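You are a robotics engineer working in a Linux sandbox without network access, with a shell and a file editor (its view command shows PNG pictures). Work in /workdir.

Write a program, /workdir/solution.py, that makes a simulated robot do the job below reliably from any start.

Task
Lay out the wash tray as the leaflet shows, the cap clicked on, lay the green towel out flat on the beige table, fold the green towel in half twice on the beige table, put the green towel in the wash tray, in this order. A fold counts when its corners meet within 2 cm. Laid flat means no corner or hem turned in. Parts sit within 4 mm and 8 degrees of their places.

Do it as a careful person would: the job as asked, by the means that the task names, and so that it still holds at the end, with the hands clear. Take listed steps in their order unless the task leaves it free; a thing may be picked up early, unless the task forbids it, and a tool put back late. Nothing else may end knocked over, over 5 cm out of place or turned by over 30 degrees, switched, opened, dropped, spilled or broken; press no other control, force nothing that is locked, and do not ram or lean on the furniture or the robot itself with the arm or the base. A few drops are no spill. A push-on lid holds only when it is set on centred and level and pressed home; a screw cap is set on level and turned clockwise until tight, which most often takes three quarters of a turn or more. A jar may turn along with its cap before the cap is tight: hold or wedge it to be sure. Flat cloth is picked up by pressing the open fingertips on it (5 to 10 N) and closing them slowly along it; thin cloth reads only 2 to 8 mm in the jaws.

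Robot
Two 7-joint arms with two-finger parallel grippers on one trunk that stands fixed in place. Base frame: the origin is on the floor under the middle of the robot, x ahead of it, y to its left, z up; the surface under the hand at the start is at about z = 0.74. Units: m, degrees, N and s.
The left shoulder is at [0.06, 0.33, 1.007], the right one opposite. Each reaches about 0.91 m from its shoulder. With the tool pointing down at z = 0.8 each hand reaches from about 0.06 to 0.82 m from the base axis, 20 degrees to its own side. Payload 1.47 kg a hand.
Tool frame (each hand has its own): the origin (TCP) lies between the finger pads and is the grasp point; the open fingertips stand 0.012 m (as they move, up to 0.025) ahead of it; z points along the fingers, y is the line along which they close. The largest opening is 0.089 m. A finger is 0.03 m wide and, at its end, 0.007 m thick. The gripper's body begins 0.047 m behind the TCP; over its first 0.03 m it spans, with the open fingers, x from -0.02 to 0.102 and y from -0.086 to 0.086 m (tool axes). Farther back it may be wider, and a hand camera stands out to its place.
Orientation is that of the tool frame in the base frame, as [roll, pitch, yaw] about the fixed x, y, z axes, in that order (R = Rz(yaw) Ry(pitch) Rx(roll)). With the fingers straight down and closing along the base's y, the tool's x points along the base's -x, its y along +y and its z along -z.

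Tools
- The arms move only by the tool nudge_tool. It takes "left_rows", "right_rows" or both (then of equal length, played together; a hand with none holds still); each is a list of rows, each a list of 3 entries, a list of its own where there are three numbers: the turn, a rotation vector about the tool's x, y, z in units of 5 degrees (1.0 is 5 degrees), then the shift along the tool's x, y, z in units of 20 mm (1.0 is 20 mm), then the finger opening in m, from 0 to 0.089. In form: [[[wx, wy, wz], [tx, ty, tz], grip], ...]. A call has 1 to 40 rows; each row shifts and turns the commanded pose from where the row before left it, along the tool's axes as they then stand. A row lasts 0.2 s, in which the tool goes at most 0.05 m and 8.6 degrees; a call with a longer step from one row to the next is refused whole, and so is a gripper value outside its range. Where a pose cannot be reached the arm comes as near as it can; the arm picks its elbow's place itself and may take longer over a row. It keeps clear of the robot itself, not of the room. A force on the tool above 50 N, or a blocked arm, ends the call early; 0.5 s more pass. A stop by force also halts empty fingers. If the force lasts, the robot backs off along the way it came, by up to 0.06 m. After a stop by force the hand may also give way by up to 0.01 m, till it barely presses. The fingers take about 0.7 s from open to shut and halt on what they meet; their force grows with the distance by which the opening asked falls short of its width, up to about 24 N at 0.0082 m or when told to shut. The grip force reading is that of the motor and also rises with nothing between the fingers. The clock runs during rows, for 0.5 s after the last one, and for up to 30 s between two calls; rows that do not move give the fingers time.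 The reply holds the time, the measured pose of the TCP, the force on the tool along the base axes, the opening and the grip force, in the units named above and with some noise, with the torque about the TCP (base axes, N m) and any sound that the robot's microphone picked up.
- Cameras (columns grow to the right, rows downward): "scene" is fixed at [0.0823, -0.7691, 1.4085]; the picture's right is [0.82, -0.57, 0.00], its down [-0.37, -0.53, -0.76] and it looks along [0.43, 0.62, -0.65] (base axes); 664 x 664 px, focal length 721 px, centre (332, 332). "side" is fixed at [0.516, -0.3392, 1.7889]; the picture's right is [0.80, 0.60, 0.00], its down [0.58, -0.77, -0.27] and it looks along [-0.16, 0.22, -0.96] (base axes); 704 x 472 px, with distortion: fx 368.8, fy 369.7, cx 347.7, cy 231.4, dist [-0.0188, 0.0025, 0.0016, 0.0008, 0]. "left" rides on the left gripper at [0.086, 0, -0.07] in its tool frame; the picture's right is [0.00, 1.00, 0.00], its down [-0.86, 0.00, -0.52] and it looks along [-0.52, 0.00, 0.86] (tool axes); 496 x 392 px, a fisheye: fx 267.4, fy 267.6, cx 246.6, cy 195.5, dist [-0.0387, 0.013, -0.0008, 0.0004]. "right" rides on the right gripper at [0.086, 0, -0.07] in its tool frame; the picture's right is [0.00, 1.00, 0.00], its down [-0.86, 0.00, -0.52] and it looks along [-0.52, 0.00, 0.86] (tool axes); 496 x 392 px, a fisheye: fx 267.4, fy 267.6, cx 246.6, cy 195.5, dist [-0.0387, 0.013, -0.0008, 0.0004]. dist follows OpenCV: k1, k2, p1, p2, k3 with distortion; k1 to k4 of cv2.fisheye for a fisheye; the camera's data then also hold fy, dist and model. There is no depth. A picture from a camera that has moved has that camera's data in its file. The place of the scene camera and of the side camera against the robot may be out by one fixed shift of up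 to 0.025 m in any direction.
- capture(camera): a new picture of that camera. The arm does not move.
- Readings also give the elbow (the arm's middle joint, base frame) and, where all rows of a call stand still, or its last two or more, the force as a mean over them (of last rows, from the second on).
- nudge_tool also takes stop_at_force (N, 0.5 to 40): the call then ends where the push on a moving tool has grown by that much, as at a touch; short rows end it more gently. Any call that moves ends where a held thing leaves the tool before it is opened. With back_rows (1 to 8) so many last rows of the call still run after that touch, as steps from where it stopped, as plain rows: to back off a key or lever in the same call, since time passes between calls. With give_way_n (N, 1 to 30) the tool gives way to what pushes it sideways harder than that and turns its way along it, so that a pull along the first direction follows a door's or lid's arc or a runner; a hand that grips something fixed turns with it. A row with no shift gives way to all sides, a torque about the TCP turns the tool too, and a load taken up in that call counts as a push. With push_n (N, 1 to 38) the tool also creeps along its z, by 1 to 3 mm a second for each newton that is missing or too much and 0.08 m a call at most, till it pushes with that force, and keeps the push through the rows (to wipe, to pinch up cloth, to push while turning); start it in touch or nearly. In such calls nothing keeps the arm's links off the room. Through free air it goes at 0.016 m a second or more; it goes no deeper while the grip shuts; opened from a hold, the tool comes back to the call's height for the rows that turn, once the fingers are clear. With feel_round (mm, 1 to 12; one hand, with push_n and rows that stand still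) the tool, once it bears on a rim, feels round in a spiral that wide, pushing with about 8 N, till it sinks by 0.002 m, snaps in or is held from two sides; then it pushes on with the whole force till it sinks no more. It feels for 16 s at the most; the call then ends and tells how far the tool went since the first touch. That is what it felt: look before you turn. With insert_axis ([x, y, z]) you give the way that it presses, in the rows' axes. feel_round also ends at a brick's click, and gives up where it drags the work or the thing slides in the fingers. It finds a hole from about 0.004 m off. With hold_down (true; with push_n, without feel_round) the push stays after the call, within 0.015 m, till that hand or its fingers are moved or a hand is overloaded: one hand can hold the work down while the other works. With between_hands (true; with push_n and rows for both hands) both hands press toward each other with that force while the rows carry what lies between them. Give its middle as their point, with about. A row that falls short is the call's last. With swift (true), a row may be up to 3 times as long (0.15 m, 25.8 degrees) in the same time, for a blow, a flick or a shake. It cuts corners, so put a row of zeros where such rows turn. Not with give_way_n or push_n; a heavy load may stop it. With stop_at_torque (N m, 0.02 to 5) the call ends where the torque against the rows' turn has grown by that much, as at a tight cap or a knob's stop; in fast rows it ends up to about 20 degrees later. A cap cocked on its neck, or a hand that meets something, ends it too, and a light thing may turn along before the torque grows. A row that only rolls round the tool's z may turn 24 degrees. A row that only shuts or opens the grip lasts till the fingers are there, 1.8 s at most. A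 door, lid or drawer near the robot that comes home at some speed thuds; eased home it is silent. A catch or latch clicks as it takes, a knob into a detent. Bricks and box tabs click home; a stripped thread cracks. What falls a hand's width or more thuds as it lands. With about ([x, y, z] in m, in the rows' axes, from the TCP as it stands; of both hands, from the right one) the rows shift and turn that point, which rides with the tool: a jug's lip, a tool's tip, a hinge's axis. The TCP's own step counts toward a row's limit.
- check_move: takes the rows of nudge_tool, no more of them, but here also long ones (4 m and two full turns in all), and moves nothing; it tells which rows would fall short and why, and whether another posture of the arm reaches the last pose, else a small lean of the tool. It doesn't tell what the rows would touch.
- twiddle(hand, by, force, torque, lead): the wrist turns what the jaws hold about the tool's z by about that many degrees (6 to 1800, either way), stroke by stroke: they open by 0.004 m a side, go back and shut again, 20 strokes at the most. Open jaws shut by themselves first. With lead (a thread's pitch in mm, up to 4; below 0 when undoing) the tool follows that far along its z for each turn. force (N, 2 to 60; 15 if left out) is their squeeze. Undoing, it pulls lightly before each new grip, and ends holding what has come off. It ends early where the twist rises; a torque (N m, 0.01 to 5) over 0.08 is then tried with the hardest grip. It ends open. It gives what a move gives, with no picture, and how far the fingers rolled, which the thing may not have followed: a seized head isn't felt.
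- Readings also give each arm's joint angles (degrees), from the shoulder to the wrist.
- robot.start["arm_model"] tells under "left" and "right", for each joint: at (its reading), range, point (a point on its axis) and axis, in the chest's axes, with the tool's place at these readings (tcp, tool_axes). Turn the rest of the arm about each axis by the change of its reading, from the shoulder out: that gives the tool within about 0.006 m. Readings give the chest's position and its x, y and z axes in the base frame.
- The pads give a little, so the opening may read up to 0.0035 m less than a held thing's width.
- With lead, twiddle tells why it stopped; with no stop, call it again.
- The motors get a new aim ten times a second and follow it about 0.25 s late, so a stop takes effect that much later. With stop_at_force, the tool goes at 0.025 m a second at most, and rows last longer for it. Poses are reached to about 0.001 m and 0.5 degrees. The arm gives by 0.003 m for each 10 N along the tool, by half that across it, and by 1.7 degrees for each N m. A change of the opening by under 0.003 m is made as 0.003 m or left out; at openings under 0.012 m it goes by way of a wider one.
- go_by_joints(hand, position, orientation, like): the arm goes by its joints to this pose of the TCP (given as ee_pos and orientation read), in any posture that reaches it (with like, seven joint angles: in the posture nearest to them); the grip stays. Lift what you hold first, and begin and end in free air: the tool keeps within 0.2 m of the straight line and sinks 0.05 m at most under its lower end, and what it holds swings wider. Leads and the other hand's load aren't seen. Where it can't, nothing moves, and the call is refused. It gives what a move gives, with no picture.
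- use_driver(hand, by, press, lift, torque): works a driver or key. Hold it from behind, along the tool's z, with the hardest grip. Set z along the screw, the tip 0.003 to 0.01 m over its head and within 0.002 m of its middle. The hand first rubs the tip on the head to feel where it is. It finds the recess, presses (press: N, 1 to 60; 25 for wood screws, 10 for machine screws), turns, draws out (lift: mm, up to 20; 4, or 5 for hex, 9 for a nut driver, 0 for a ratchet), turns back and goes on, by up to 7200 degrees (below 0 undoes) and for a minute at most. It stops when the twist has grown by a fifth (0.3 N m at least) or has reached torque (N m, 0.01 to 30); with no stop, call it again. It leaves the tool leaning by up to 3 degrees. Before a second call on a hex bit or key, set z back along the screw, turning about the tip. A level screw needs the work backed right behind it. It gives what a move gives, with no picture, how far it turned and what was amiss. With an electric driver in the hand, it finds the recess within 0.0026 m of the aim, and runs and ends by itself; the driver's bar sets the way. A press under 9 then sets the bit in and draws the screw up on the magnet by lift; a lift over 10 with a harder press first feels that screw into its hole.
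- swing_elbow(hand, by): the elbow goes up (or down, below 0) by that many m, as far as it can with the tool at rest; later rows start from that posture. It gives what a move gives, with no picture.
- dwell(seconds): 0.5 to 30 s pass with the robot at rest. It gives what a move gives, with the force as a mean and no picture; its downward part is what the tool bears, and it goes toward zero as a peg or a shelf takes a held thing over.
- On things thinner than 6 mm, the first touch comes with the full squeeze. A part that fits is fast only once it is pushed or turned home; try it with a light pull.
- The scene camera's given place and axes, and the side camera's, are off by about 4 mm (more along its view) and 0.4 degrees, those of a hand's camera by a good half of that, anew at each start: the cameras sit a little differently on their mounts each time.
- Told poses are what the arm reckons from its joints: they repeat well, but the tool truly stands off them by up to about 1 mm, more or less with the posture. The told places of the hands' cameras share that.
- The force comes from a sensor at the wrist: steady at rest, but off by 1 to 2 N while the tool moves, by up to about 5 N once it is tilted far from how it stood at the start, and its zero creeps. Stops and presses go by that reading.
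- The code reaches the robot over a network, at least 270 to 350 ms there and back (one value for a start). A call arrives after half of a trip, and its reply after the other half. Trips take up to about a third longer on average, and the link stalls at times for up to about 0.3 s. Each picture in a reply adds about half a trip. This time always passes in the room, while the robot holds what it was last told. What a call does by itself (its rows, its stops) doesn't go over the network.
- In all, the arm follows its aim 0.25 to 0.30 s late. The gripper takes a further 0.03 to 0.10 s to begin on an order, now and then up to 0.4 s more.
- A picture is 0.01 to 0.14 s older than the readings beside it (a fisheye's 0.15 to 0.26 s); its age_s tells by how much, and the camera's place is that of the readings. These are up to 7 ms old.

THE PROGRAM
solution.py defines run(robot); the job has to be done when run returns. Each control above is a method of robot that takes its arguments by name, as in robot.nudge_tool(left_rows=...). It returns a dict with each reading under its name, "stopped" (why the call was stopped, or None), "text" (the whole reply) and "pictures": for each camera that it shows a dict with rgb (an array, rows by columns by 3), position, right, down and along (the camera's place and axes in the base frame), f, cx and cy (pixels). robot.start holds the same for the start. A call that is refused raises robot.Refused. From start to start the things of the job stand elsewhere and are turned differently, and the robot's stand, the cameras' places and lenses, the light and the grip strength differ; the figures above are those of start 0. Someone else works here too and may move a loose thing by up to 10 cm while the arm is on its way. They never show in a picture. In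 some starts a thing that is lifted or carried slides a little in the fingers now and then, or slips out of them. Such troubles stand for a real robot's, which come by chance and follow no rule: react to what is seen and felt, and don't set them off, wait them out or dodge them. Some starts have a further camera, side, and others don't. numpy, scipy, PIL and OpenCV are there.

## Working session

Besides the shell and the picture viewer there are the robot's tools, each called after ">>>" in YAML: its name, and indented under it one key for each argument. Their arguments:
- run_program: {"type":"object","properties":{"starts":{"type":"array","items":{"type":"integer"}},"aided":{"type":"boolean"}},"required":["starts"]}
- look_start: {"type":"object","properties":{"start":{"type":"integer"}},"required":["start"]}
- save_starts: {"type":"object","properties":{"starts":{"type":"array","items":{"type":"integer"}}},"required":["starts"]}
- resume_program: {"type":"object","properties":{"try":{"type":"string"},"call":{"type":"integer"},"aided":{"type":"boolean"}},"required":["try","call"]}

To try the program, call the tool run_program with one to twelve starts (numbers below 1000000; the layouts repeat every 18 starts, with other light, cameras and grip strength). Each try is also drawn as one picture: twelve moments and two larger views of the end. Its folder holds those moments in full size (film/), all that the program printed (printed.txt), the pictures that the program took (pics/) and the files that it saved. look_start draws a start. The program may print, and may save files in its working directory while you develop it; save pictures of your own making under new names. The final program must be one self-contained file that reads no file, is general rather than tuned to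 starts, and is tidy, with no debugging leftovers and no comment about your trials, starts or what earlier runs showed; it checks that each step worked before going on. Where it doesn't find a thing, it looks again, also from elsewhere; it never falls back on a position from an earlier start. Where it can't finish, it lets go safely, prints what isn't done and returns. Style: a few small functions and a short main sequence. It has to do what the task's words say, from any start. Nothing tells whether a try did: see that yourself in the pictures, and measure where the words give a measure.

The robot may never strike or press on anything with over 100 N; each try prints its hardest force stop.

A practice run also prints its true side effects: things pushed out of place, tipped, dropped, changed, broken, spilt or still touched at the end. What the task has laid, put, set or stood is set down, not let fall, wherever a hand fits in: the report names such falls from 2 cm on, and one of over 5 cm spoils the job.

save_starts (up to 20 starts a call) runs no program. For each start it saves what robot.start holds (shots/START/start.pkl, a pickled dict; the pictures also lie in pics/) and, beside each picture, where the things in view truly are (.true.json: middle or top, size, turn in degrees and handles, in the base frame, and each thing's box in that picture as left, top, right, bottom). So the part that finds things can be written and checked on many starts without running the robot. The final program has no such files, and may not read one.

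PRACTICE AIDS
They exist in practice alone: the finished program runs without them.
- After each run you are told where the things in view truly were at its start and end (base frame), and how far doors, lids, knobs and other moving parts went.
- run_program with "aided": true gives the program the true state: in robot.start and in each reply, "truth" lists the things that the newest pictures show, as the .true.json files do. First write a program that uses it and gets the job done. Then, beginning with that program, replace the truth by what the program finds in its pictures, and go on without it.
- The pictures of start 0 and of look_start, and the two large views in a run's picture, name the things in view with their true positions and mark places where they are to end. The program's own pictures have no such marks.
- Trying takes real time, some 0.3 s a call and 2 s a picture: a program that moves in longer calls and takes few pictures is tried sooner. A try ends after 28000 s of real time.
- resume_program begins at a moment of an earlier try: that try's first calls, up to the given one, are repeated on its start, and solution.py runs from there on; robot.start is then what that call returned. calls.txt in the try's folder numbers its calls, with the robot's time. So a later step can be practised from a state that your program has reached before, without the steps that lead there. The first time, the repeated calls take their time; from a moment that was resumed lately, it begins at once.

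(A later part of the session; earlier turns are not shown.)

```bash
cd /workdir; cat src/shapes.py src/room.py src/outline.py src/main.py src/dev.py ef.py tw.py eh.py
```

```text
TRAY = Shape("wood", 0.306, 0.290, 0.0005, [(0, 0), (0.028, 0)])
DISH = Shape("white grey", 0.090, 0.058, 0.006, [(0, 0.003), (0.0175, 0)])
SOAP = Shape("pink", 0.074, 0.044, 0.008, [(0, 0.007), (0.002, 0.002), (0.007, 0), (0.019, 0), (0.024, 0.002), (0.026, 0.007)])
SCRUBBER = Shape("orange", 0.076, 0.032, 0.005, [(0.014, 0.002), (0.017, 0), (0.026, 0), (0.030, 0.003)])
BOTTLE = Shape("yellow", 0.050, 0.050, 0.025, [(0, 0.002), (0.003, 0), (0.074, 0), (0.106, 0.012)])
CAP = Shape("white grey", 0.033, 0.033, 0.0165, [(0, 0), (0.021, 0), (0.023, 0.002)])


# ---------------------------------------------------------------- the work place

# how high a thing of each colour may stand over the table
TALLEST = {"table": -1, "white": 0.14, "grey": 0.07, "dark": 1, "wood": 0.03, "green": 0.08, "pink": 0.16,
           "magenta": 0.16, "orange": 0.04, "yellow": 0.11, "blue": 0.14}
HIGH = TABLE + 0.27
PARK = {"left": (np.array([0.36, 0.40, 1.10]), down(35, -15)), "right": (np.array([0.36, -0.40, 1.10]), down(-35, -15))}


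def obstacles(views):
    """Points of a 1 cm grid that stand on the table and that every view shows as filled by something."""
    grid = np.moveaxis(np.mgrid[0.15:1.05:0.01, -0.7:0.8:0.01, TABLE + 0.01:TABLE + 0.175:0.01], 0, -1)
    filled, seen = np.ones(grid.shape[:3], bool), np.zeros(grid.shape[:3])
    for view in views:
        points = grid[filled]
        pixels = view.pixels(points)
        shown = sample(view.clear, pixels) > 0.99
        limits = ndimage.maximum_filter(np.float32([TALLEST[name] for name in NAMES])[view.labels], 5)
        seen[filled] += shown
        filled[filled.copy()] = ~shown | (sample(limits, pixels) > points[:, 2] - TABLE - 0.005)
    filled &= seen >= 3
    for level in range(1, filled.shape[2]):
        below = ndimage.binary_closing(filled[..., level - 1], np.ones((3, 3))) | filled[..., level - 1]
        filled[..., level] &= below | np.roll(below, 1, 0)
    return grid[filled]


def easel(ups, sides, backs=0.0):
    """Points of the leaflet's easel, by their shares of the way up, to the left, and from the card to the prop."""
    ups, sides, backs = (np.ravel(shares) for shares in np.broadcast_arrays(ups, sides, backs))
    return np.c_[0.145 * ups - 0.0965 + 0.193 * (1 - ups) * backs, 0.21 * sides, 0.265 * ups]


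def find_leaflet(views, tray):
    """The points that the leaflet fills: it stands behind the tray, where a white border meets the table."""
    poses = np.mgrid[0.27:0.44:0.01, -0.01:0.15:0.01, 0:1, -16:17:4].reshape(4, -1).T + tray
    borders = [np.vstack([easel(np.linspace(0.08, 0.7, 8), [[-1 - grow / 0.21], [1 + grow / 0.21]]),
                          easel(-grow / 0.3, np.linspace(-0.9, 0.9, 14))]) for grow in (-0.009, 0.009)]
    inner, outer = (np.array([posed(border, pose) for pose in poses]) for border in borders)
    score = sum(sample(view.mask("white", "grey") * view.clear, view.pixels(inner))
                * sample(view.mask("table", "wood") * view.clear, view.pixels(outer)) for view in views).sum(1)
    note("leaflet", poses[score.argmax()] - tray, score.max())
    return posed(easel(*np.mgrid[0:1:24j, -1.02:1.02:36j, 0:1:12j]), poses[score.argmax()])


def hand_spheres(gap):
    """The gripper as spheres [x, y, z, radius] in the tool frame."""
    half = [(0.007, gap / 2 + 0.005, 0.012, 0.008), (-0.007, gap / 2 + 0.005, 0.012, 0.008), (0, gap / 2 + 0.008, -0.015, 0.015),
            (0, gap / 2 + 0.02, -0.045, 0.018), (0, gap / 2 + 0.03, -0.065, 0.016),
            (0, 0.018, -0.075, 0.036), (0, 0.018, -0.11, 0.036), (0, 0.015, -0.14, 0.038)]
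    middle = [(-0.042, 0, -0.098, 0.024), (0.088, 0, -0.075, 0.022), (0.06, 0, -0.11, 0.012), (0, 0, -0.18, 0.045), (0, 0, -0.24, 0.055)]
    return np.vstack([half, np.array(half) * [1, -1, 1, 1], middle])


class Bench(Arms):
    """The robot together with what it has seen of the table."""

    def __init__(self, robot):
        super().__init__(robot)
        self.mount = {hand: np.zeros(6) for hand in SIDE}
        self.beige = {hand: View(robot.start["pictures"][hand]).beige for hand in SIDE}
        self.views, self.tray, self.clutter, self.leaflet = [], None, None, None

    def look(self, hand):
        return View(self.robot.capture(camera=hand)["pictures"][hand], self.mount[hand], self.beige[hand])

    def travel(self, hand, place, axes, grip=None):
        """Takes an empty hand up, over and down to a pose."""
        here, high = self.place(hand), HIGH
        if np.linalg.norm(here - place) < 0.07 and Rotation.from_matrix(axes @ self.axes(hand).T).magnitude() < 0.3:
            return self.move(hand, place, axes, grip)
        if here[2] < high - 0.01:
            self.move(hand, self.over(hand, here, self.axes(hand), high), speed=0.24)
        above = self.over(hand, place, axes, high)
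        if not self.swing(hand, above, axes):
            if self.grip[OTHER[hand]] > 0:
                self.park(OTHER[hand])
            if not self.swing(hand, above, axes):
                return False
        if np.linalg.norm(above - place) > 0.002 or grip is not None and abs(grip - self.grip[hand]) > 0.002:
            return self.move(hand, place, axes, grip, speed=0.24)
        return True

    def over(self, hand, place, axes, height):
        """A place at that height over the given one, drawn toward the shoulder as far as the arm needs it."""
        inward = unit((self.model[hand].shoulder - place) * [1, 1, 0])
        for shift in np.arange(0, 0.2, 0.02):
            above = np.r_[place[:2], max(place[2], height)] + shift * inward
            if self.model[hand].solve(above, axes, margin=3.0) is not None:
                return above
        return np.r_[place[:2], max(place[2], height)]

    def park(self, hand):
        place, axes = PARK[hand]
        if np.linalg.norm(self.place(hand) - place) > 0.02:
            if self.place(hand)[2] < HIGH - 0.01:
                self.move(hand, self.over(hand, self.place(hand), self.axes(hand), HIGH), speed=0.24)
            self.swing(hand, place, axes)

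    def survey(self, shift=0.0):
        """Pictures of the whole table from both hands, and the clutter that they show."""
        self.views = []
        for hand, far in (("left", 0.22), ("right", -0.13)):
            self.park(OTHER[hand])
            for place, axes in ((np.array([0.43, SIDE[hand] * 0.05 + shift, 1.09]), down(-SIDE[hand] * 10, -12)),
                                (np.array([0.69, far + shift, 1.09]), down(180, 25, 0)), PARK[hand]):
                if self.travel(hand, place, axes, OPEN):
                    self.views.append(self.look(hand))
        self.clutter = obstacles(self.views)

    def measure_tray(self):
        """Finds the tray and uses it to calibrate the right hand's camera."""
        for shift in (0.0, -0.06, 0.06):
            self.survey(shift)
            pose, agreement = find(TRAY, self.views)
            if agreement > 0.3:
                break
        else:
            raise Failed("the wash tray was not found")
        pose[3] = wrap(pose[3], 90)
        self.leaflet = find_leaflet(self.views, pose)
        own = self.views[-3:]
        for yaw, height, ahead in ((-90, 0.15, 0.10), (-180, 0.24, 0.08), (-270, 0.15, 0.10)):
            place, axes = posed(np.array([ahead, 0, height]), pose), down(yaw + pose[3], -8)
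            if self.travel("right", place, axes):
                own.append(self.look("right"))
        self.mount["right"], self.tray = calibrate(TRAY, pose, own)
        self.views += own[3:]
        self.clutter = obstacles(self.views)

    def in_tray(self, x, y, height=0.0):
        return posed(np.array([x, y, height]), self.tray)

    def from_tray(self, points):
        """How far points lie ahead of the tray's middle and to its left."""
        return ((np.asarray(points)[..., :2] - self.tray[:2]) @ turn(UP, self.tray[3])[:2, :2]).T

    def may_lie(self, pose):
        """Whether a loose part can rest in that pose: on the open table, or in the tray."""
        x, y = self.from_tray(pose)
        if abs(x) < 0.153 and abs(y) < 0.145:
            return pose[2] > 0 and (pose[2] > BAY) == (x > 0.06)
        return pose[2] == 0 and -0.19 < x < 0.5 and -0.2 < y < (0.85 if x > 0.17 else 0.61)

    def retire(self):
        """Sets down whatever a hand still holds, and takes both hands out of the way."""
        for hand in SIDE:
            if self.gap(hand) > self.grip[hand] + 0.0015 and self.now[hand + "_grasp_force"] > 3:
                self.move(hand, at(self.place(hand), 0.015), stop_at_force=4)
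                self.move(hand, grip=min(self.gap(hand) + 0.02, OPEN), least=3)
            self.park(hand)


def room(tree, poses, gap, load=np.zeros((0, 3))):
    """The least distance from the gripper, and from points that it carries, to the points of a tree."""
    spheres = np.vstack([hand_spheres(gap), np.c_[load, np.zeros(len(load))]])
    centres = np.array([place + spheres[:, :3] @ axes.T for place, axes in poses])
    over_table = np.where(spheres[:, 3] > 0.015, centres[..., 2] - TABLE, 1.0)
    return (np.minimum(tree.query(centres, distance_upper_bound=0.12)[0], over_table) - spheres[:, 3]).min()


# ---------------------------------------------------------------- the towel in pictures

SHORT, LONG = 0.270, 0.397
CELL = 0.002
# the least and the greatest depth, length and share of the whole area, flat and after each fold
SIZES = [((0.260, 0.292), (0.380, 0.418), (1.0, 1.1)), ((0.122, 0.158), (0.380, 0.425), (0.5, 0.59)), ((0.122, 0.165), (0.18, 0.235), (0.26, 0.33))]


class Tip:
    """A corner of the towel's outline: its place, the ways of its two sides, and the bearing it points at."""

    def __init__(self, ring, index):
        self.end, self.sides, anchors = ring[index], [], []
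        for way in (1, -1):
            points = ring[(index + way * np.arange(6, 28)) % len(ring)]
            side = np.linalg.svd(points - points.mean(0))[2][0]
            self.sides.append(side * np.sign(side @ (points.mean(0) - self.end)))
            anchors.append(points.mean(0))
        self.angle = np.degrees(np.arccos(np.clip(self.sides[0] @ self.sides[1], -1, 1)))
        self.out = bearing(-self.sides[0] - self.sides[1])
        meeting = anchors[0] + self.sides[0] * np.linalg.lstsq(np.c_[self.sides[0], -self.sides[1]], anchors[1] - anchors[0], rcond=None)[0][0]
        self.blunt = np.linalg.norm(meeting - self.end)
        self.place = meeting if self.blunt < 0.007 else self.end

    def inside(self, depth):
        return self.end - depth * np.clip(90 / self.angle, 0.9, 1.15) * heading(self.out)

    def aim(self, other):
        """How many degrees its nearer side points past another tip."""
        return min(abs(wrap(bearing(other.place - self.place) - bearing(side))) for side in self.sides)


class Outline:
    """The towel's outline in a view, laid onto the table round the origin."""

    def __init__(self, view, origin, height=0.004):
        self.grid = np.moveaxis(np.mgrid[-0.26:0.32:CELL, -0.2:0.68:CELL], 0, -1) + origin
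        pixels = view.pixels(np.dstack([self.grid, np.full(self.grid.shape[:2], TABLE + height)]))
        green, white = (np.uint8(sample(view.mask(name), pixels) > 0.5) for name in ("green", "white"))
        green = cv2.morphologyEx(green, cv2.MORPH_OPEN, np.ones((3, 3)))
        self.stripe = white & cv2.dilate(green, np.ones((17, 17)))
        mask = cv2.morphologyEx(green | self.stripe, cv2.MORPH_CLOSE, np.ones((5, 5)))
        contours = cv2.findContours(mask, cv2.RETR_EXTERNAL, cv2.CHAIN_APPROX_NONE)[0]
        contour = max(contours, key=cv2.contourArea, default=np.zeros((1, 1, 2), np.int32))
        self.mask = cv2.drawContours(np.zeros_like(mask), [contour], 0, 1, -1)
        self.area, self.tips = self.mask.sum() * CELL ** 2, []
        if self.area > 0.003:
            self.centre = self.grid[self.mask > 0].mean(0)
            self.shade = sample(view.tint[..., 2], pixels)
            self.find_tips(self.grid[contour[:, 0, 1], contour[:, 0, 0]])

    def find_tips(self, points):
        points = ndimage.gaussian_filter1d(points, 1.0, axis=0, mode="wrap")
        run = np.r_[0, np.cumsum(np.linalg.norm(np.diff(points, axis=0), axis=1))]
        self.ring = ring = np.stack([np.interp(np.arange(0, run[-1], CELL), run, c) for c in points.T], 1)
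        before, after = ring - np.roll(ring, 14, 0), np.roll(ring, -14, 0) - ring
        bend = wrap(bearing(after.T) - bearing(before.T))
        bend *= np.sign(bend.sum())
        peaks = np.flatnonzero((bend > 40) & (bend == ndimage.maximum_filter1d(bend, 31, mode="wrap")))
        self.tips = [Tip(ring, index) for index in peaks]

    def creases(self):
        """How strongly light and shade vary on the cloth; a flat towel is even."""
        plain = cv2.erode(self.mask & ~cv2.dilate(self.stripe, np.ones((5, 5))), np.ones((5, 5))).astype(np.float32)
        fine, coarse = (cv2.GaussianBlur(self.shade * plain, (0, 0), size) / (cv2.GaussianBlur(plain, (0, 0), size) + 1e-6) for size in (1.5, 8))
        return np.abs(fine - coarse) * plain

    def stripe_slant(self):
        """1 if the stripe runs from near right to far left, -1 if the other way."""
        points = self.grid[(self.stripe & self.mask) > 0]
        return -1 if len(points) > 30 and np.cov(points.T)[0, 1] < 0 else 1

    def long_edges(self):
        """Pairs of tips that look like the ends of a long edge lying on top, where the stripe ends midway, each with its doubt."""
        pairs, stripe = [], self.grid[(self.stripe & self.mask) > 0]
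        for a, b in itertools.combinations(self.tips, 2):
            length = np.linalg.norm(a.place - b.place)
            doubts = sorted(abs(p.angle - 90) / 20 + p.aim(q) / 12 + p.blunt / 0.01 for p, q in ((a, b), (b, a)))
            aside = 0.0
            if len(stripe) > 30:
                offsets = stripe - (a.place + b.place) / 2
                over = np.percentile(offsets @ heading(bearing(a.place - b.place) + 90), [2, 98])
                aside = max(np.linalg.norm(offsets, axis=1).min(), min(-over[0], over[1]) - 0.01)
            if 0.32 < length < 0.425 and doubts[0] < 3.5 and max(a.angle, b.angle) < 120 and aside < 0.045:
                pairs.append((abs(length - LONG) / 0.04 + doubts[0] + 0.3 * doubts[1] + aside / 0.02, a, b))
        return sorted(pairs, key=lambda pair: pair[0])

    def diagonals(self):
        """Pairs of tips that lie as far apart as only opposite corners do."""
        return [(0.0, a, b) for a, b in itertools.combinations(self.tips, 2)
                if np.linalg.norm(a.end - b.end) > 0.39 and self.area < 0.72 * SHORT * LONG and max(a.angle, b.angle) < 100]

    def corners(self, folds):
        """The corner places {hand: [near, far]} if the outline is that of the towel folded so often, across the robot."""
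        if len(self.tips) < 4:
            return None
        skew = wrap(cv2.minAreaRect(self.ring.astype(np.float32))[2], 90)
        tips = [max(self.tips, key=lambda tip: tip.place @ heading(skew + way)) for way in (135, 45, -135, -45)]
        places = np.array([tip.place for tip in tips]).reshape(2, 2, 2)
        sizes = [np.linalg.norm(np.diff(places, axis=axis), axis=2).ravel() for axis in (1, 0)] + [self.area / SHORT / LONG]
        note("corners", folds, round(skew), sizes, [(int(tip.angle), int(tip.blunt * 1000)) for tip in tips])
        sized = all(np.all((low < size) & (size < high)) for size, (low, high) in zip(sizes, SIZES[folds]))
        square = folds or all(tip.blunt < 0.009 and 62 < tip.angle < 108 for tip in tips) and self.creases().max() < 0.1
        return dict(zip(SIDE, places)) if sized and square and abs(skew) < 20 else None


def run(robot):
    bench = Bench(robot)
    try:
        bench.measure_tray()
        layout = Layout(bench)
        for part in layout.parts:
            layout.put(part)
        Towel(bench, layout.solids()).finish()
    except (Failed, robot.Refused) as reason:
        print(f"The job is not finished: {reason}.")
    bench.retire()
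# ---- development only
import pickle, time
np.set_printoptions(precision=4, suppress=True, linewidth=200)
_LOG = open('log.txt', 'w')
def print(*a, **k):
    _LOG.write(' '.join(str(x) for x in a) + '\n'); _LOG.flush()
note = print; _T0 = time.time()
class Spy:
    def __init__(s, robot):
        s._r = robot; s.start = robot.start; s.Refused = robot.Refused; s.n = 0; s.truth = {}; s._see(robot.start)
        pickle.dump({a: b for a, b in robot.start.items() if a != 'text'}, open('start.pkl', 'wb'))
    def _see(s, r):
        for t in r.get('truth') or []:
            key = t['name'] + (' top' if t['name'] == 'wash tray' and 'top' in t else '')
            old = s.truth.get(key); s.truth[key] = t
            if old and t['name'].split()[-1] in ('dish', 'soap', 'scrubber', 'cap', 'tray') + (('bottle',) if 'lotion' in key else ()) and 'centre' in t and (old['centre'], old.get('yaw'), old.get('tilt')) != (t['centre'], t.get('yaw'), t.get('tilt')):
                print('     TRUE', key, t['centre'], t.get('yaw'), t.get('tilt'))
            if key == 'green towel' and (not old or old['own_corners'] != t['own_corners']):
                print('     TRUE towel', t['own_corners'], t['top_z'], t['lies_open'], {k: v for k, v in t.items() if k not in ('name', 'centre', 'corners', 'own_corners', 'top_z', 'lies_open', 'box')} or '')
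    def __getattr__(s, name):
        f = getattr(s._r, name)
        def call(**k):
            t0 = time.time()
            try: r = f(**k)
            except s.Refused as e:
                print('   REFUSED', name, str(e)[:200]); raise
            s.n += 1
            if name == 'capture':
                pickle.dump(({a: b for a, b in r.items() if a != 'text'}), open('cap%03d.pkl' % s.n, 'wb'))
                print('  #%d capture %s real %.0f took %.1f' % (s.n, k['camera'], time.time() - _T0, time.time() - t0))
            elif 't' in r:
                hs = [h for h in SIDE if h + '_rows' in k or k.get('hand') == h]
                o = {a: b for a, b in k.items() if not a.endswith('_rows') and a not in ('hand', 'position', 'orientation', 'like')}
                extra = [l[:170] for l in r['text'].split('\n') if not l.startswith(('t:', 'left_', 'right_', 'chest', 'left joints allow', 'right joints allow', 'truth')) and 'as much as was asked' not in l]
                print('  #%d %.1f (%.1f) %s %s' % (s.n, r['t'], time.time() - t0, name[:5], o or ''), *['%s %s F%s g%.1f/%.0f q%s' % (h[0], r[h + '_ee_pos'], r.get(h + '_mean force', r[h + '_force']), r[h + '_finger_gap'] * 1000, r[h + '_grasp_force'], [int(x) for x in r[h + '_joint angles']]) for h in hs], 'STOP' if r['stopped'] else '', *extra)
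            s._see(r)
            return r
        return call

VARIANTS = {}
_run = run
def run(robot):
    import traceback
    key = min(KEYS, key=lambda k: np.linalg.norm(np.array(KEYS[k]) - robot.start['pictures']['scene']['position']))
    TUNE.update(dict(attempts=2)); TUNE.update(VARIANTS.get(key, {})); print(key, TUNE)
    _m = Bench.measure_tray
    def m(b): _m(b); print('tray', b.tray, b.mount['right'] * 1000)
    Bench.measure_tray = m
    _o = Towel.overlook
    def o(t):
        if time.time() - _T0 > TUNE.get('limit', 3000): raise Failed('dev time limit')
        return _o(t)
    Towel.overlook = o
    _b = Towel.in_bay
    def bay(t): print('IN BAY', _b(t)); snap(t.bench); return True
    Towel.in_bay = bay
    try: _run(Spy(robot))
    except Exception: print(traceback.format_exc())
    print('END real %d' % (time.time() - _T0))

def corners(b):
    return np.array(b.robot.truth['green towel']['own_corners'])

def snap(b):
    b.robot.capture(camera='scene')

def tf(b, P):
    return (np.asarray(P)[..., :2] - b.tray[:2]) @ turn(UP, b.tray[3])[:2, :2]

def mm(x):
    return (np.asarray(x) * 1000).round().astype(int).tolist()

def report(t, tag, o=None):
    b = t.bench
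    if 'green towel' not in b.robot.truth: 
        return print('RESULT', tag, o and ('area %.2f' % (o.area / SHORT / LONG), o.tips and 'crease %.2f' % o.creases().max(), [(mm(p.place - t.origin), int(p.angle), int(p.blunt * 1000)) for p in o.tips]))
    C = corners(b); T = b.robot.truth['green towel']
    print('RESULT', tag, 'real %d' % (time.time() - _T0), mm(C[:, :2] - t.origin), 'z', mm(C[:, 2] - TABLE), 'd01,12,23,30,02,13', [int(np.linalg.norm(C[i] - C[j]) * 1000) for i, j in ((0, 1), (1, 2), (2, 3), (3, 0), (0, 2), (1, 3))], mm(T['top_z'] - TABLE), T['lies_open'])
    if o and o.tips: print('   SEEN area %.2f crease %.2f' % (o.area / SHORT / LONG, o.creases().max()), [(mm(p.place - t.origin), int(p.angle), int(p.blunt * 1000)) for p in o.tips])

def clear_parts(b):
    spots = [(0.3, 0.76), (0.3, 0.64), (0.3, 0.52)]
    snap(b)
    for name, w, seat in (('white soap dish', 0.058, (0.085, 0.02, 90)), ('pink soap', 0.044, (0.085, 0.024, 90)), ('orange hand scrubber', 0.032, (-0.008, 0.018, 0)), ('white push cap', 0.033, (-0.09, 0.008, 0))):
        t = b.robot.truth.get(name)
        if not t: continue
        if tf(b, t['centre'])[0] > 0.23: continue
        b.clutter = b.clutter[np.linalg.norm(b.clutter[:, :2] - t['centre'][:2], axis=1) > 0.065]
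        yaw = t['yaw'] + 90 * (name[0] == 'o'); hand = 'right' if tf(b, t['centre'])[1] < 0.42 else 'left'
        yaw = wrap(yaw + 140, 180) - 140 if hand == 'right' else wrap(yaw - 90, 180) + 90
        b.park(OTHER[hand]); b.travel(hand, at(t['centre'], 0.034), down(yaw), w + 0.02); b.move(hand, grip=w - 0.012, least=4)
        g, gy = (b.in_tray(0.1055, seat[0], seat[1] + 0.04), -90 if seat[2] else -180) if hand == 'right' else (b.in_tray(*spots.pop(0), 0.037), yaw)
        via = [(b.in_tray(0.27, 0.5, 0.07), None, None)] if hand == 'left' else []
        b.follow([{hand: p} for p in [(at(t['centre'], 0.09), None, None), *via, (g + 0.04 * UP, down(gy), None), (g, None, None)]], speed=0.2)
        b.move(hand, grip=w + 0.012, least=2)

TUNE = {}
def tell(t, tag):
    b = t.bench
    if 'green towel' in b.robot.truth: print('  ', tag, mm(corners(b) - at(t.origin, 0)), 'top', mm(b.robot.truth['green towel']['top_z'] - TABLE), {h[0]: mm(b.place(h) - at(t.origin, 0)) for h in SIDE if b.place(h)[2] < 1.05})

def run(robot):
    import traceback
    try:
        t = resume(robot); b = t.bench
        t.fold_lengthwise(t.overlook().corners(0)); c = t.overlook().corners(1)
        t.fold_crosswise(c); c = t.overlook().corners(2); t.stow(c); t.in_bay()
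    except Exception: print(traceback.format_exc())
    print('END real %d' % (time.time() - _T0))
```

```bash
cd /workdir; cat src/parts.py; cat keys.py build.sh tl.sh fl.sh sl.sh
```

```text
# ---------------------------------------------------------------- the parts of the wash tray

def label_signs(pose, view):
    """For each degree round the bottle, how surely a view shows its white label (above 0) or its yellow wall."""
    pose, normals = fit(BOTTLE, pose, [view], reaches=(0.004, 0.002))[0], np.c_[heading(np.arange(360)).T, np.zeros(360)]
    ring = at(pose[:2], pose[2]) + 0.025 * normals + np.linspace(0.04, 0.062, 5)[:, None, None] * UP
    distance, pixels = np.linalg.norm(view.place - ring, axis=-1), view.pixels(ring)
    facing = np.clip(np.sum((view.place - ring) * normals, -1) / distance - 0.2, 0, 1) * sample(view.clear, pixels)
    return np.sum(facing ** 2 / distance * np.clip(4 * sample(view.tint[..., 1], pixels) + 1.4, -1, 1), 0)


def label_bearing(signs):
    score = ndimage.uniform_filter1d(signs, 161, mode="wrap")
    return bearing(heading(np.flatnonzero(score > score.max() - 1e-4 * np.ptp(score))).sum(1))


class Part:
    """A loose part: how high over its foot the fingertips take it, and where it was last seen."""

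    def __init__(self, name, shape, tips):
        self.name, self.shape, self.tips = name, shape, tips
        self.pose, self.signs, self.barred = None, np.zeros(360), []

    def holds(self):
        """Ways to take it, upright ones first: the yaw against its own, the lean, and its width between the fingers."""
        shape = self.shape
        sides = [(yaw, shape.width) for yaw in range(0, 360, 20 if shape.round else 180)]
        sides += [(yaw, shape.length) for yaw in (90, 270) if not shape.round and shape.length < 0.08]
        return [(yaw, lean, width) for lean in (0, -15, 15, -30, 30, -42, -54) for yaw, width in sides]

    def grasp(self, pose, hold):
        yaw, lean, width = hold
        axes = down(pose[3] + yaw, lean)
        pads = at(pose[:2], pose[2] + 0.006 + max(self.tips, 0.011 * bool(lean)))
        return pads + (0.006 - fingertip(width)) * axes[:, 2], axes

    def spot(self, views, wanted, heights=(0.0,)):
        """Takes its pose from the views, if they show it."""
        results = [] if self.pose is None else [fit(self.shape, self.pose, views)]
        for height in heights:
            if not any(agreement > 0.7 for _, agreement in results):
                results.append(find(self.shape, views, wanted, height))
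        pose, agreement = max(results, key=lambda result: result[1])
        if agreement < (0.35 if self.pose is not None and np.linalg.norm(pose[:2] - self.pose[:2]) < 0.01 else 0.45):
            note("spot", self.name, "NOT FOUND", results)
            return False
        if self.shape is BOTTLE:
            stayed = self.pose is not None and np.linalg.norm(pose[:2] - self.pose[:2]) < 0.008
            self.signs = stayed * self.signs + sum(label_signs(pose, view) for view in views)
            pose[3] = label_bearing(self.signs)
        elif self.pose is not None:
            pose[3] = self.pose[3] + (0 if self.shape.round else wrap(pose[3] - self.pose[3], 180))
        note("spot", self.name, pose, round(agreement, 2))
        self.pose = pose
        return True

    def off(self, goal):
        """How far it is from a pose: the shift in m, and the turn in degrees."""
        period = {BOTTLE: 360, CAP: 1e-6}.get(self.shape, 180)
        return np.linalg.norm(self.pose[:2] - goal[:2]), abs(wrap(self.pose[3] - goal[3], period))


class Layout:
    """Brings the parts to their places in the tray."""

    def __init__(self, bench):
        self.bench, self.placed = bench, []
        self.parts = [Part("soap dish", DISH, 0.010), Part("soap", SOAP, 0.014), Part("scrubber", SCRUBBER, 0.016),
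                      Part("bottle", BOTTLE, 0.046), Part("cap", CAP, 0.005)]
        self.take_stock()

    def take_stock(self):
        """Finds the parts that are not yet placed in the bench's survey, and takes all parts out of its clutter."""
        bench = self.bench
        for part in self.parts:
            if part in self.placed or part.spot(bench.views, bench.may_lie, (0.0, BAY, DECK)):
                beside = cKDTree(posed(part.shape.solid, part.pose)[:, :2]).query(bench.clutter[:, :2])[0] < 0.022
                bench.clutter = bench.clutter[~beside]

    def solids(self, *without):
        things = [posed(part.shape.solid, part.pose) for part in self.parts if part not in without and part.pose is not None]
        return np.vstack([self.bench.leaflet, *things])

    def tree(self, *without):
        return cKDTree(np.vstack([self.bench.clutter, self.solids(*without)]))

    def goal(self, part):
        dish, _, _, bottle, _ = self.parts
        if part.shape is SOAP:
            return dish.pose + [0, 0, 0.004, 0]
        if part.shape is CAP:
            return bottle.pose + [0, 0, 0.094, 0]
        y, height, yaw = {DISH: (0.085, 0.020, 90), SCRUBBER: (-0.008, 0.018, 0), BOTTLE: (-0.0905, 0.008, 180)}[part.shape]
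        return np.r_[self.bench.in_tray(0.1055, y)[:2], height, yaw + self.bench.tray[3]]

    def carries(self, tree, hand, part, hold, goals):
        """Ways to carry the part to one of the goals, low ones first, each with the room that it leaves."""
        bench, (start, axes) = self.bench, part.grasp(part.pose, hold)
        load = (posed(part.shape.solid[::2], part.pose) - start) @ axes
        for height, goal, via in itertools.product((0.015, 0.05, 0.08, 0.12, 0.18), goals, ([], [(0.09, 0.2)], [(-0.02, 0.2)])):
            end, turned = part.grasp(goal, hold)
            first, last = (place + UP * max(height - foot, 0.036 * (foot > 0)) for place, foot in ((start, part.pose[2]), (end, goal[2])))
            between = [bench.in_tray(*point, start[2] - TABLE - part.pose[2] + max(height, 0.05)) for point in via]
            poses = [(first, axes)] + bench.route(hand, (first, axes), between + [last], turned)
            free = room(tree, poses, hold[2], load)
            if free > 0 and bench.reaches(hand, [(end, turned), poses[0]] + poses[::-2]):
                yield free, goal, poses

    def free_spots(self, tree, hand, part):
        """Poses on the table where the right hand can take the part upright."""
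        shoulder = self.bench.model[hand].shoulder[:2]
        spots = [self.bench.in_tray(x, y, 0.01) for y in (0.23, 0.29, 0.35, 0.41) for x in (0.14, 0.08, 0.2, 0.02, -0.04)]
        spots.sort(key=lambda spot: -round(min(tree.query(spot)[0], 0.085), 2))
        return [np.r_[spot[:2], 0, part.pose[3] + bearing(spot[:2] - shoulder) - bearing(part.pose[:2] - shoulder) + extra]
                for spot in spots if self.bench.reaches("right", [(spot + 0.15 * UP, down(180))]) for extra in (0, 50, -50)][:9]

    def plans(self, tree, part, direct):
        """Ways to move the part, to its place if direct and else to a free spot, each with the room that it leaves."""
        bench = self.bench
        for hold, hand in itertools.product(part.holds(), ("right", "left")):
            if (hand, hold) in part.barred or direct and (hand == "left" or hold[1] or hold[2] > part.shape.width):
                continue
            place, axes = part.grasp(part.pose, hold)
            approach = [(place - back * axes[:, 2], axes) for back in (0, 0.03, 0.07, 0.11)]
            if not bench.reaches(hand, approach[::3]):
                continue
            free = room(tree, approach, min(hold[2] + 0.02, OPEN))
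            if free < -0.02:
                continue
            turns = {BOTTLE: [0], CAP: range(0, 360, 90)}.get(part.shape, [0, 180])
            goals = [self.goal(part) + [0, 0, 0, yaw] for yaw in turns] if direct else self.free_spots(tree, hand, part)
            way = first_roomy(self.carries(tree, hand, part, hold, goals), 0.012)
            if way:
                yield min(free, way[0]), hand, hold, *way[1:]

    def best_plan(self, part, kinds=(True, False), absent=None):
        """The first roomy way to move the part, as if the absent one were not there."""
        tree = self.tree(part, absent)
        return first_roomy((plan for direct in kinds for plan in self.plans(tree, part, direct)), 0.008) or (-1.0,)

    def plan(self, part):
        """The part to move next and how: this one, or else a loose one that is in its way."""
        best = self.best_plan(part)
        loose = [other for other in self.parts if other is not part and other not in self.placed and other.pose is not None]
        for other in sorted(loose, key=lambda other: other.off(part.pose)[0]) if best[0] < 0.003 else []:
            if self.best_plan(part, absent=other)[0] > best[0] + 0.003:
                aside = self.best_plan(other, [False])
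                if aside[0] > best[0]:
                    part, best = other, aside
                    break
        note("plan", part.name, best[:4], best[0] > -1 and best[4][0][0])
        if best[0] < -0.008:
            raise Failed(f"the {part.name} is out of reach")
        return part, *best[1:]

    def approach(self, part, hand, hold):
        """Comes down to the part, looking at it on the way; False if it is not where it was."""
        bench, before = self.bench, part.pose
        bench.park(OTHER[hand])
        for back in (0.11, 0.05):
            place, axes = part.grasp(part.pose, hold)
            if not bench.travel(hand, place - back * axes[:, 2], axes, OPEN):
                part.barred.append((hand, hold))
                return False
            if not part.spot([bench.look(hand)], lambda pose: np.linalg.norm(pose[:2] - before[:2]) < 0.16 and bench.may_lie(pose)
                             or np.linalg.norm(pose[:2] - before[:2]) < 0.03, [before[2]]):
                part.pose = None
                return False
            shift, twist = part.off(before)
            if shift > 0.012 or twist > 12:
                return False
        return True

    def pick(self, part, hand, hold):
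        bench, (place, axes) = self.bench, part.grasp(part.pose, hold)
        bench.move(hand, place - 0.03 * axes[:, 2], axes, min(hold[2] + 0.02, OPEN), speed=0.1, least=2)
        bench.move(hand, place, axes, stop_at_force=5)
        if np.linalg.norm(bench.place(hand) - place) < 0.008:
            bench.move(hand, grip=hold[2] + 0.004, least=2)
            bench.move(hand, grip=hold[2] - 0.012, least=5)
            if abs(bench.gap(hand) - hold[2]) < 0.006:
                part.barred = []
                return True
        part.barred.append((hand, hold))
        self.let_go(hand, hold[2])
        return False

    def let_go(self, hand, width):
        bench = self.bench
        bench.move(hand, grip=min(width + 0.012, OPEN), least=3)
        bench.move(hand, bench.place(hand) - 0.05 * bench.axes(hand)[:, 2], speed=0.12)

    def sag(self, part, hand, hold):
        """How far the camera shows the part to hang below its intended seat in the fingers."""
        bench = self.bench
        yaw = bearing([bench.axes(hand)[1, 1], -bench.axes(hand)[0, 1]]) - hold[0]
        meant = np.r_[bench.place(hand) - part.grasp(np.array([0, 0, 0, yaw]), hold)[0], yaw]
        seen, agreement = fit(part.shape, meant, [bench.look(hand)], [2], (0.008, 0.004, 0.002))
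        note("inhand", meant, seen - meant, round(agreement, 2))
        return meant[2] - seen[2] if agreement > 0.2 else np.nan

    def set_down(self, part, hand, hold, goal, slide):
        """Lowers the part till it bears and works it in where it has met a rim; True if it is down."""
        bench, (place, axes) = self.bench, part.grasp(goal, hold)
        if goal[2] > 0:
            bench.move(hand, place + (0.028 + slide) * UP, axes, speed=0.1)
        bench.move(hand, place - 0.008 * UP, axes, speed=0.015 if goal[2] > 0 else 0.025, stop_at_force=4)
        for options in ({}, {"feel_round": 4}):
            if goal[2] > 0 and bench.place(hand)[2] > place[2] + slide + (0.005 if part.shape is CAP else 0.003):
                bench.move(hand, least=10, push_n=8, **options)
        note("down", bench.place(hand) - place, slide)
        if goal[2] > 0 and part.shape is CAP:
            return self.press_home(hand)
        return goal[2] == 0 or -0.006 < bench.place(hand)[2] - place[2] < slide + 0.004

    def press_home(self, hand):
        """Presses the cap harder and harder till it is heard to click."""
        for push in (10, 14, 18, 23, 29):
            if not self.bench.snapped:
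                self.bench.move(hand, least=6, push_n=push)
        return self.bench.snapped

    def shift(self, part):
        """Makes one move: the part to its place if that can be done, else it or one in its way to a free spot."""
        bench = self.bench
        part, hand, hold, goal, poses = self.plan(part)
        if not self.approach(part, hand, hold) or not self.pick(part, hand, hold):
            return
        sag, aim = self.sag(part, hand, hold) if goal[2] > 0 else np.nan, goal
        while True:
            bench.follow([{hand: (*pose, None)} for pose in poses], speed=0.15)
            part.pose, part.signs = goal, 0.1 * np.roll(part.signs, round(goal[3] - part.pose[3]))
            if abs(bench.gap(hand) - hold[2]) > 0.006:
                part.pose = None
                break
            slide = np.nan_to_num(self.sag(part, hand, hold) - sag) if goal[2] > 0 else 0.0
            if self.set_down(part, hand, hold, goal, np.clip(slide, 0, 0.012)):
                break
            tree = self.tree(part)
            way = first_roomy(self.carries(tree, hand, part, hold, self.free_spots(tree, hand, part)), 0.012)
            if not way:
                break
            _, goal, poses = way
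        self.let_go(hand, hold[2])
        if goal is not aim:
            self.inspect(aim)

    def inspect(self, place):
        """Looks at a place in the tray from two sides, and measures the tray and the parts in it anew."""
        bench, views = self.bench, []
        for yaw in (-55, 55):
            if bench.travel("right", at(place[:2] - 0.07 * heading(yaw), 0.16), down(yaw), OPEN):
                views.append(bench.look("right"))
        tray, agreement = fit(TRAY, bench.tray, views)
        note("tray", tray, agreement)
        bench.tray = tray if agreement > 0.3 else bench.tray
        for part in self.placed:
            if np.linalg.norm(part.pose[:2] - place[:2]) < 0.02:
                part.spot(views, None, ())
        return views

    def seated(self, part):
        """Tells from a close look whether the part sits in its place."""
        if part.off(self.goal(part))[0] > 0.02:
            return False
        views = self.inspect(self.goal(part))
        if not part.spot(views, None, ()):
            part.pose = None
            return False
        shift, twist = part.off(self.goal(part))
        rise = fit(part.shape, part.pose, views, (0, 1, 2, 3))[0][2] - self.goal(part)[2]
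        note("seated", part.name, shift, twist, rise)
        return shift < 0.003 and twist < 4.5 and rise < 0.003

    def put(self, part):
        self.bench.snapped = False
        for _ in range(12):
            if part.pose is None:
                self.bench.survey()
                self.take_stock()
            elif self.bench.snapped if part.shape is CAP else self.seated(part):
                return self.placed.append(part)
            elif part.pose is not None:
                self.shift(part)
        raise Failed(f"the {part.name} is not in its place")


def first_roomy(options, enough):
    """The first option whose room is enough, else the roomiest."""
    best = None
    for option in options:
        if option[0] >= enough:
            return option
        best = option if best is None or option[0] > best[0] else best
    return best


KEYS = {0: [(0.0823), (-0.7691), (1.4085)], 1: [(0.7561), (-0.5328), (1.5982)], 2: [(0.3236), (-0.8773), (1.3614)], 3: [(0.1512), (-0.9924), (1.7441)], 4: [(0.3854), (-0.8519), (1.458)], 5: [(0.3608), (-0.5203), (1.5927)], 6: [(0.2262), (-0.8044), (1.3596)], 7: [(0.3192), (-0.5481), (1.5656)], 8: [(0.7875), (-0.5426), (1.6078)], 9: [(0.7312), (0.4014), (1.6242)], 10: [(0.0099), (-1.1473), (1.5356)], 11: [(0.2475), (-0.8066), (1.3952)], 12: [(0.6412), (-0.5255), (1.6247)], 13: [(0.7429), (0.4683), (1.5563)], 14: [(0.7045), (-0.6753), (1.5554)], 15: [(0.1566), (-0.7134), (1.4708)], 16: [(0.7076), (-0.6352), (1.5873)], 17: [(0.1496), (-0.6983), (1.4085)]}
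#!/bin/bash
# build.sh parts... -> solution.py
cd /workdir; cat "$@" > solution.py; python3 -m py_compile solution.py; date
#!/bin/bash
for r in "$@"; do echo == $r; W=400 ./sl.sh $r '^(lay_by|lay |open_out|tail|fold|stow|span|IN BAY|The job|Trace|pinch [a-z]* [0-9.]* 0.000)|RESULT' | sed 's/RESULT [a-z]* real \([0-9]*\) .* z .* \([0-9]* [0-9.]*\)$/@\1 \2/; s/open_out/oo/; s/\([0-9][0-9]\)\.[0-9]*/\1/g; s/0\.\([0-9]\)/.\1/g' | awk '{printf "%s | ", $0} END{print ""}' | tr '@' '\n' | cut -c1-${W:-240}; done
#!/bin/bash
for r in "$@"; do echo == $r; W=260 ./sl.sh $r | awk '/^RESULT/{last=$0} /^corners/{lc=$0} /^fold/&&!p{p=1; print last; print lc} p{print}' | grep -v 'SEEN\|WIPE\|^pinch weak' | awk '!(/^corners/ && $0==prev){print} {prev=$0}' | sed 's/RESULT [a-z]* real/R/; s/ d \[.*//; s/\([0-9][0-9]\)\.[0-9]*/\1/g'; done
#!/bin/bash
# sl.sh run [regex]: short log
grep -v '^  #\|TRUE' runs/$1/log.txt | grep -E "${2:-.}" | sed 's/np.float64//g; s/array//g; s/  */ /g; s/, /,/g; s/\[ /[/g; s/\(\.[0-9][0-9][0-9]\)[0-9]*/\1/g; s/[()]//g; s/d01,12,23,30,02,13/d/' | cut -c1-${W:-170}
```

```bash
cd /workdir; ./tl.sh 022_start29 022_start33 022_start35 022_start38 022_start40 022_start44
```

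```text
== 022_start29

619 70 .23 | oo left [-.131 .364] 68 0,-118 | tail [-.113,.272],90,-103,1,.289 | 
808 75 .34 | oo left [-.113 .275] 92 0,-105 | tail [-.069,.214],87,-65,1,.348 | span .458 | lay 1 .372 .06 | 
1060 31 .49 | lay_by [[.110,.157],[.098,.605]] [142,1.0,91] | span .435 | lay 1.0 .372 .06 | 
1235 34 .53 | lay_by [[.105,.178],[.129,.630]] [225,1.0,86] | span .448 | lay 1.0 .372 .06 | 
1413 30 .54 | lay_by [[.104,.173 ],[.134,.622]] [195,1.0,86] | span .444 | lay 1.0 .372 .06 | 
1598 28 .56 | oo left [-.093 .333] 92 0,-170 | tail [-.082 ,.348],96,-88,-1,.214 | 
1770 66 .23 | oo left [-.085 .342] 87 0,-100 | 
1857 78 .23 | oo left [-.050 .399] 61 0,90 | tail [-.139,.246 ],92,-86,1,.319 | span .391 | lay 1 .372 .06 | 
2102 45 .56 | lay_by [[.099,.154],[-.087,.454]] [32,-1.0,122] | span .352 | lay -1.0 .347 .06 | 
2277 29 .84 | lay_by [[-.122,.174],[-.122,.576]] [.043,-1.0,90] | span .365 | lay -1.0 .360 .06 | 
2433 25 .92 | lay_by [[-.122,.184],[-.123,.589]] [.099,-1.0,90] | span .374 | lay -1.0 .369 .06 | 
2580 23 .85 | lay_by [[.071,.148],[.137,.539]] [24,1.0,80] | span .354 | lay 1.0 .349 .06 | 
2775 13 1.0 | fold {'right': 0,-93,'left': 0,86} | 
2918 24 .52 | fold {'left': 66,-180} | The job is not finished: dev time limit. | 
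== 022_start33

707 83 .22 | oo left [-.149 .332] 76 0,-113 | tail [-.100,.281],90,-127,1,.282 | 
898 57 .35 | oo left [-.100 .279] 92 0,-128 | tail [-.071 ,.178],87,-82,1,.383 | span .456 | lay 1 .372 .06 | 
1136 29 .55 | lay_by [[.132,.152],[-.083,.470]] [69,-1.0,124] | span .362 | lay -1.0 .357 .06 | 
1315 9 .98 | fold {'right': 0,-91,'left': 39,88} | 
1466 21 .51 | fold {'left': 0,-178} | 
1582 41 .27 | stow 0,-175 | 
1665 46 .26 | IN BAY True | 
== 022_start35

640 74 .26 | oo left [-.149 .327] 75 0,-121 | tail [-.032,.270],40,-96,1,.293 | 
822 64 .3 | oo left [-.034 .27 ] 41 0,-100 | tail [-.083,.239],105,-126,1,.323 | span .405 | lay 1 .372 .06 | 
1094 33 .52 | lay_by [[.175 ,.178],[.192,.575]] [2.529,1.0,87] | span .418 | lay 1.0 .372 .06 | 
1264 34 .52 | lay_by [[-.079,.264],[.150,.584]] [71,-1.0,54] | span .352 | lay -1.0 .347 .06 | 
1443 30 .84 | lay_by [[-.094,.184],[-.082,.577 ]] [1.735,-1.0,88] | span .345 | lay -1.0 .340 .06 | 
1653 11 .97 | fold {'right': 0,-91,'left': 30,88} | 
1810 20 .5 | fold {'left': 6.667,-177} | 
1909 43 .27 | stow 0,-175 | 
2012 46 .25 | IN BAY True | 
== 022_start38

663 76 .24 | oo left [-.039 .316] 72 0,-93 | tail [-.120,.297],88,-119,1,.270 | 
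838 90 .29 | oo left [-.121 .300] 83 0,-124 | tail [-.039,.212],88,-73,1,.350 | span .460 | lay 1 .372 .06 | 
1088 31 .5 | lay_by [[.135 ,.164],[.124 ,.605]] [46,1.0,91] | span .434 | lay 1.0 .372 .06 | 
1244 37 .58 | lay_by [[.149,.181],[-.087,.488]] [37,-1.0,127] | span .358 | lay -1.0 .353 .06 | 
1397 7 .97 | fold {'right': 0,-93,'left': 30,86} | 
1526 19 .49 | fold {'left': 0,-179} | 
1608 45 .26 | stow 0,-174 | 
1699 49 .25 | IN BAY False | 
== 022_start40

714 63 .27 | oo left [.067 .356] 49 35,-21 | tail [-.110,.202],88,-102,1,.360 | span .459 | lay 1 .372 .06 | 
956 46 .43 | lay_by [[.113,.168],[-.040,.517]] [23,1.0,113] | span .374 | lay 1.0 .369 .06 | 
1150 39 .73 | lay_by [[-.132,.254],[-.059,.653]] [45,-1.0,79] | span .459 | lay -1.0 .372 .06 | 
1317 51 .37 | oo right [.161 .340] 84 0,228 | tail [-.051,.347],58,71,1,.161 | 
1504 81 .16 | oo left [-.075 .375] 148 0,142 | tail [-.067,.488],67,-76,1,.078 | 
1697 62 .23 | oo left [-.053 .514] 101 0,162 | tail [-.046 ,.274],93,-52,1,.291 | span .394 | lay 1 .372 .06 | 
2052 37 .35 | lay_by [[.119,.183],[.078,.595]] [40,1.0,95] | span .383 | lay 1.0 .372 .06 | 
2223 38 .39 | lay_by [[.025,.134],[.087,.601]] [189,-1.0,82] | span .433 | lay -1.0 .372 .06 | 
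2458 42 .46 | lay_by [[-.083,.142],[.097,.454]] [101,1.0,59] | span .337 | lay 1.0 .332 .06 | 
2702 29 .82 | lay_by [[.115,.177],[.126,.564]] [1.581,1.0,88] | span .351 | lay 1.0 .346 .06 | 
2929 25 .88 | lay_by [[.103,.176],[.128,.566]] [3.588,1.0,86] | span .358 | lay 1.0 .353 .06 | The job is not finished: dev time limit. | 
== 022_start44

823 82 .23 | oo left [-.134 .327] 67 0,-110 | tail [-.047,.302],79,-93,1,.264 | 
1043 69 .28 | oo left [-.050 .302] 80 0,-94 | tail [-.093,.247],74,-115,1,.314 | span .385 | lay 1 .372 .06 | 
1312 33 .49 | lay_by [[.114,.172],[.113,.596]] [45,1.0,90] | span .421 | lay 1.0 .372 .06 | 
1492 35 .53 | lay_by [[.121,.182],[-.091,.427]] [41,-1.0,131] | span .298 | lay -1.0 .293 .06 | 
1725 37 .72 | lay_by [[-.114,.212],[-.129,.544]] [2.523,-1.0,92] | span .304 | lay -1.0 .299 .06 | 
1931 32 .73 | lay_by [[-.110,.211],[-.126,.544]] [2.867,-1.0,92] | span .295 | lay -1.0 .290 .06 | 
2093 31 .78 | lay_by [[-.144,.213 ],[-.126,.538]] [3.127,-1.0,86] | span .291 | lay -1.0 .286 .06 | 
2275 29 .8 | lay_by [[.159,.237 ],[.146,.554]] [2.279,1.0,92] | span .286 | lay 1.0 .281 .06 | 
2433 35 .84 | lay_by [[-.138,.184],[-.144,.540]] [.952,-1.0,90] | span .338 | lay -1.0 .333 .06 | 
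2601 11 .99 | lay_by [[-.127,.178],[-.126 ,.563]] [.207,-1.0,89] | span .356 | lay -1.0 .351 .06 | 
2755 11 .99 | fold {'right': 0,-90,'left': 0,89} | 
2908 21 .51 | fold {'left': 88,-176} | 
3000 43 .27 | stow 0,-173 | 
3099 45 .27 | IN BAY True | 
```

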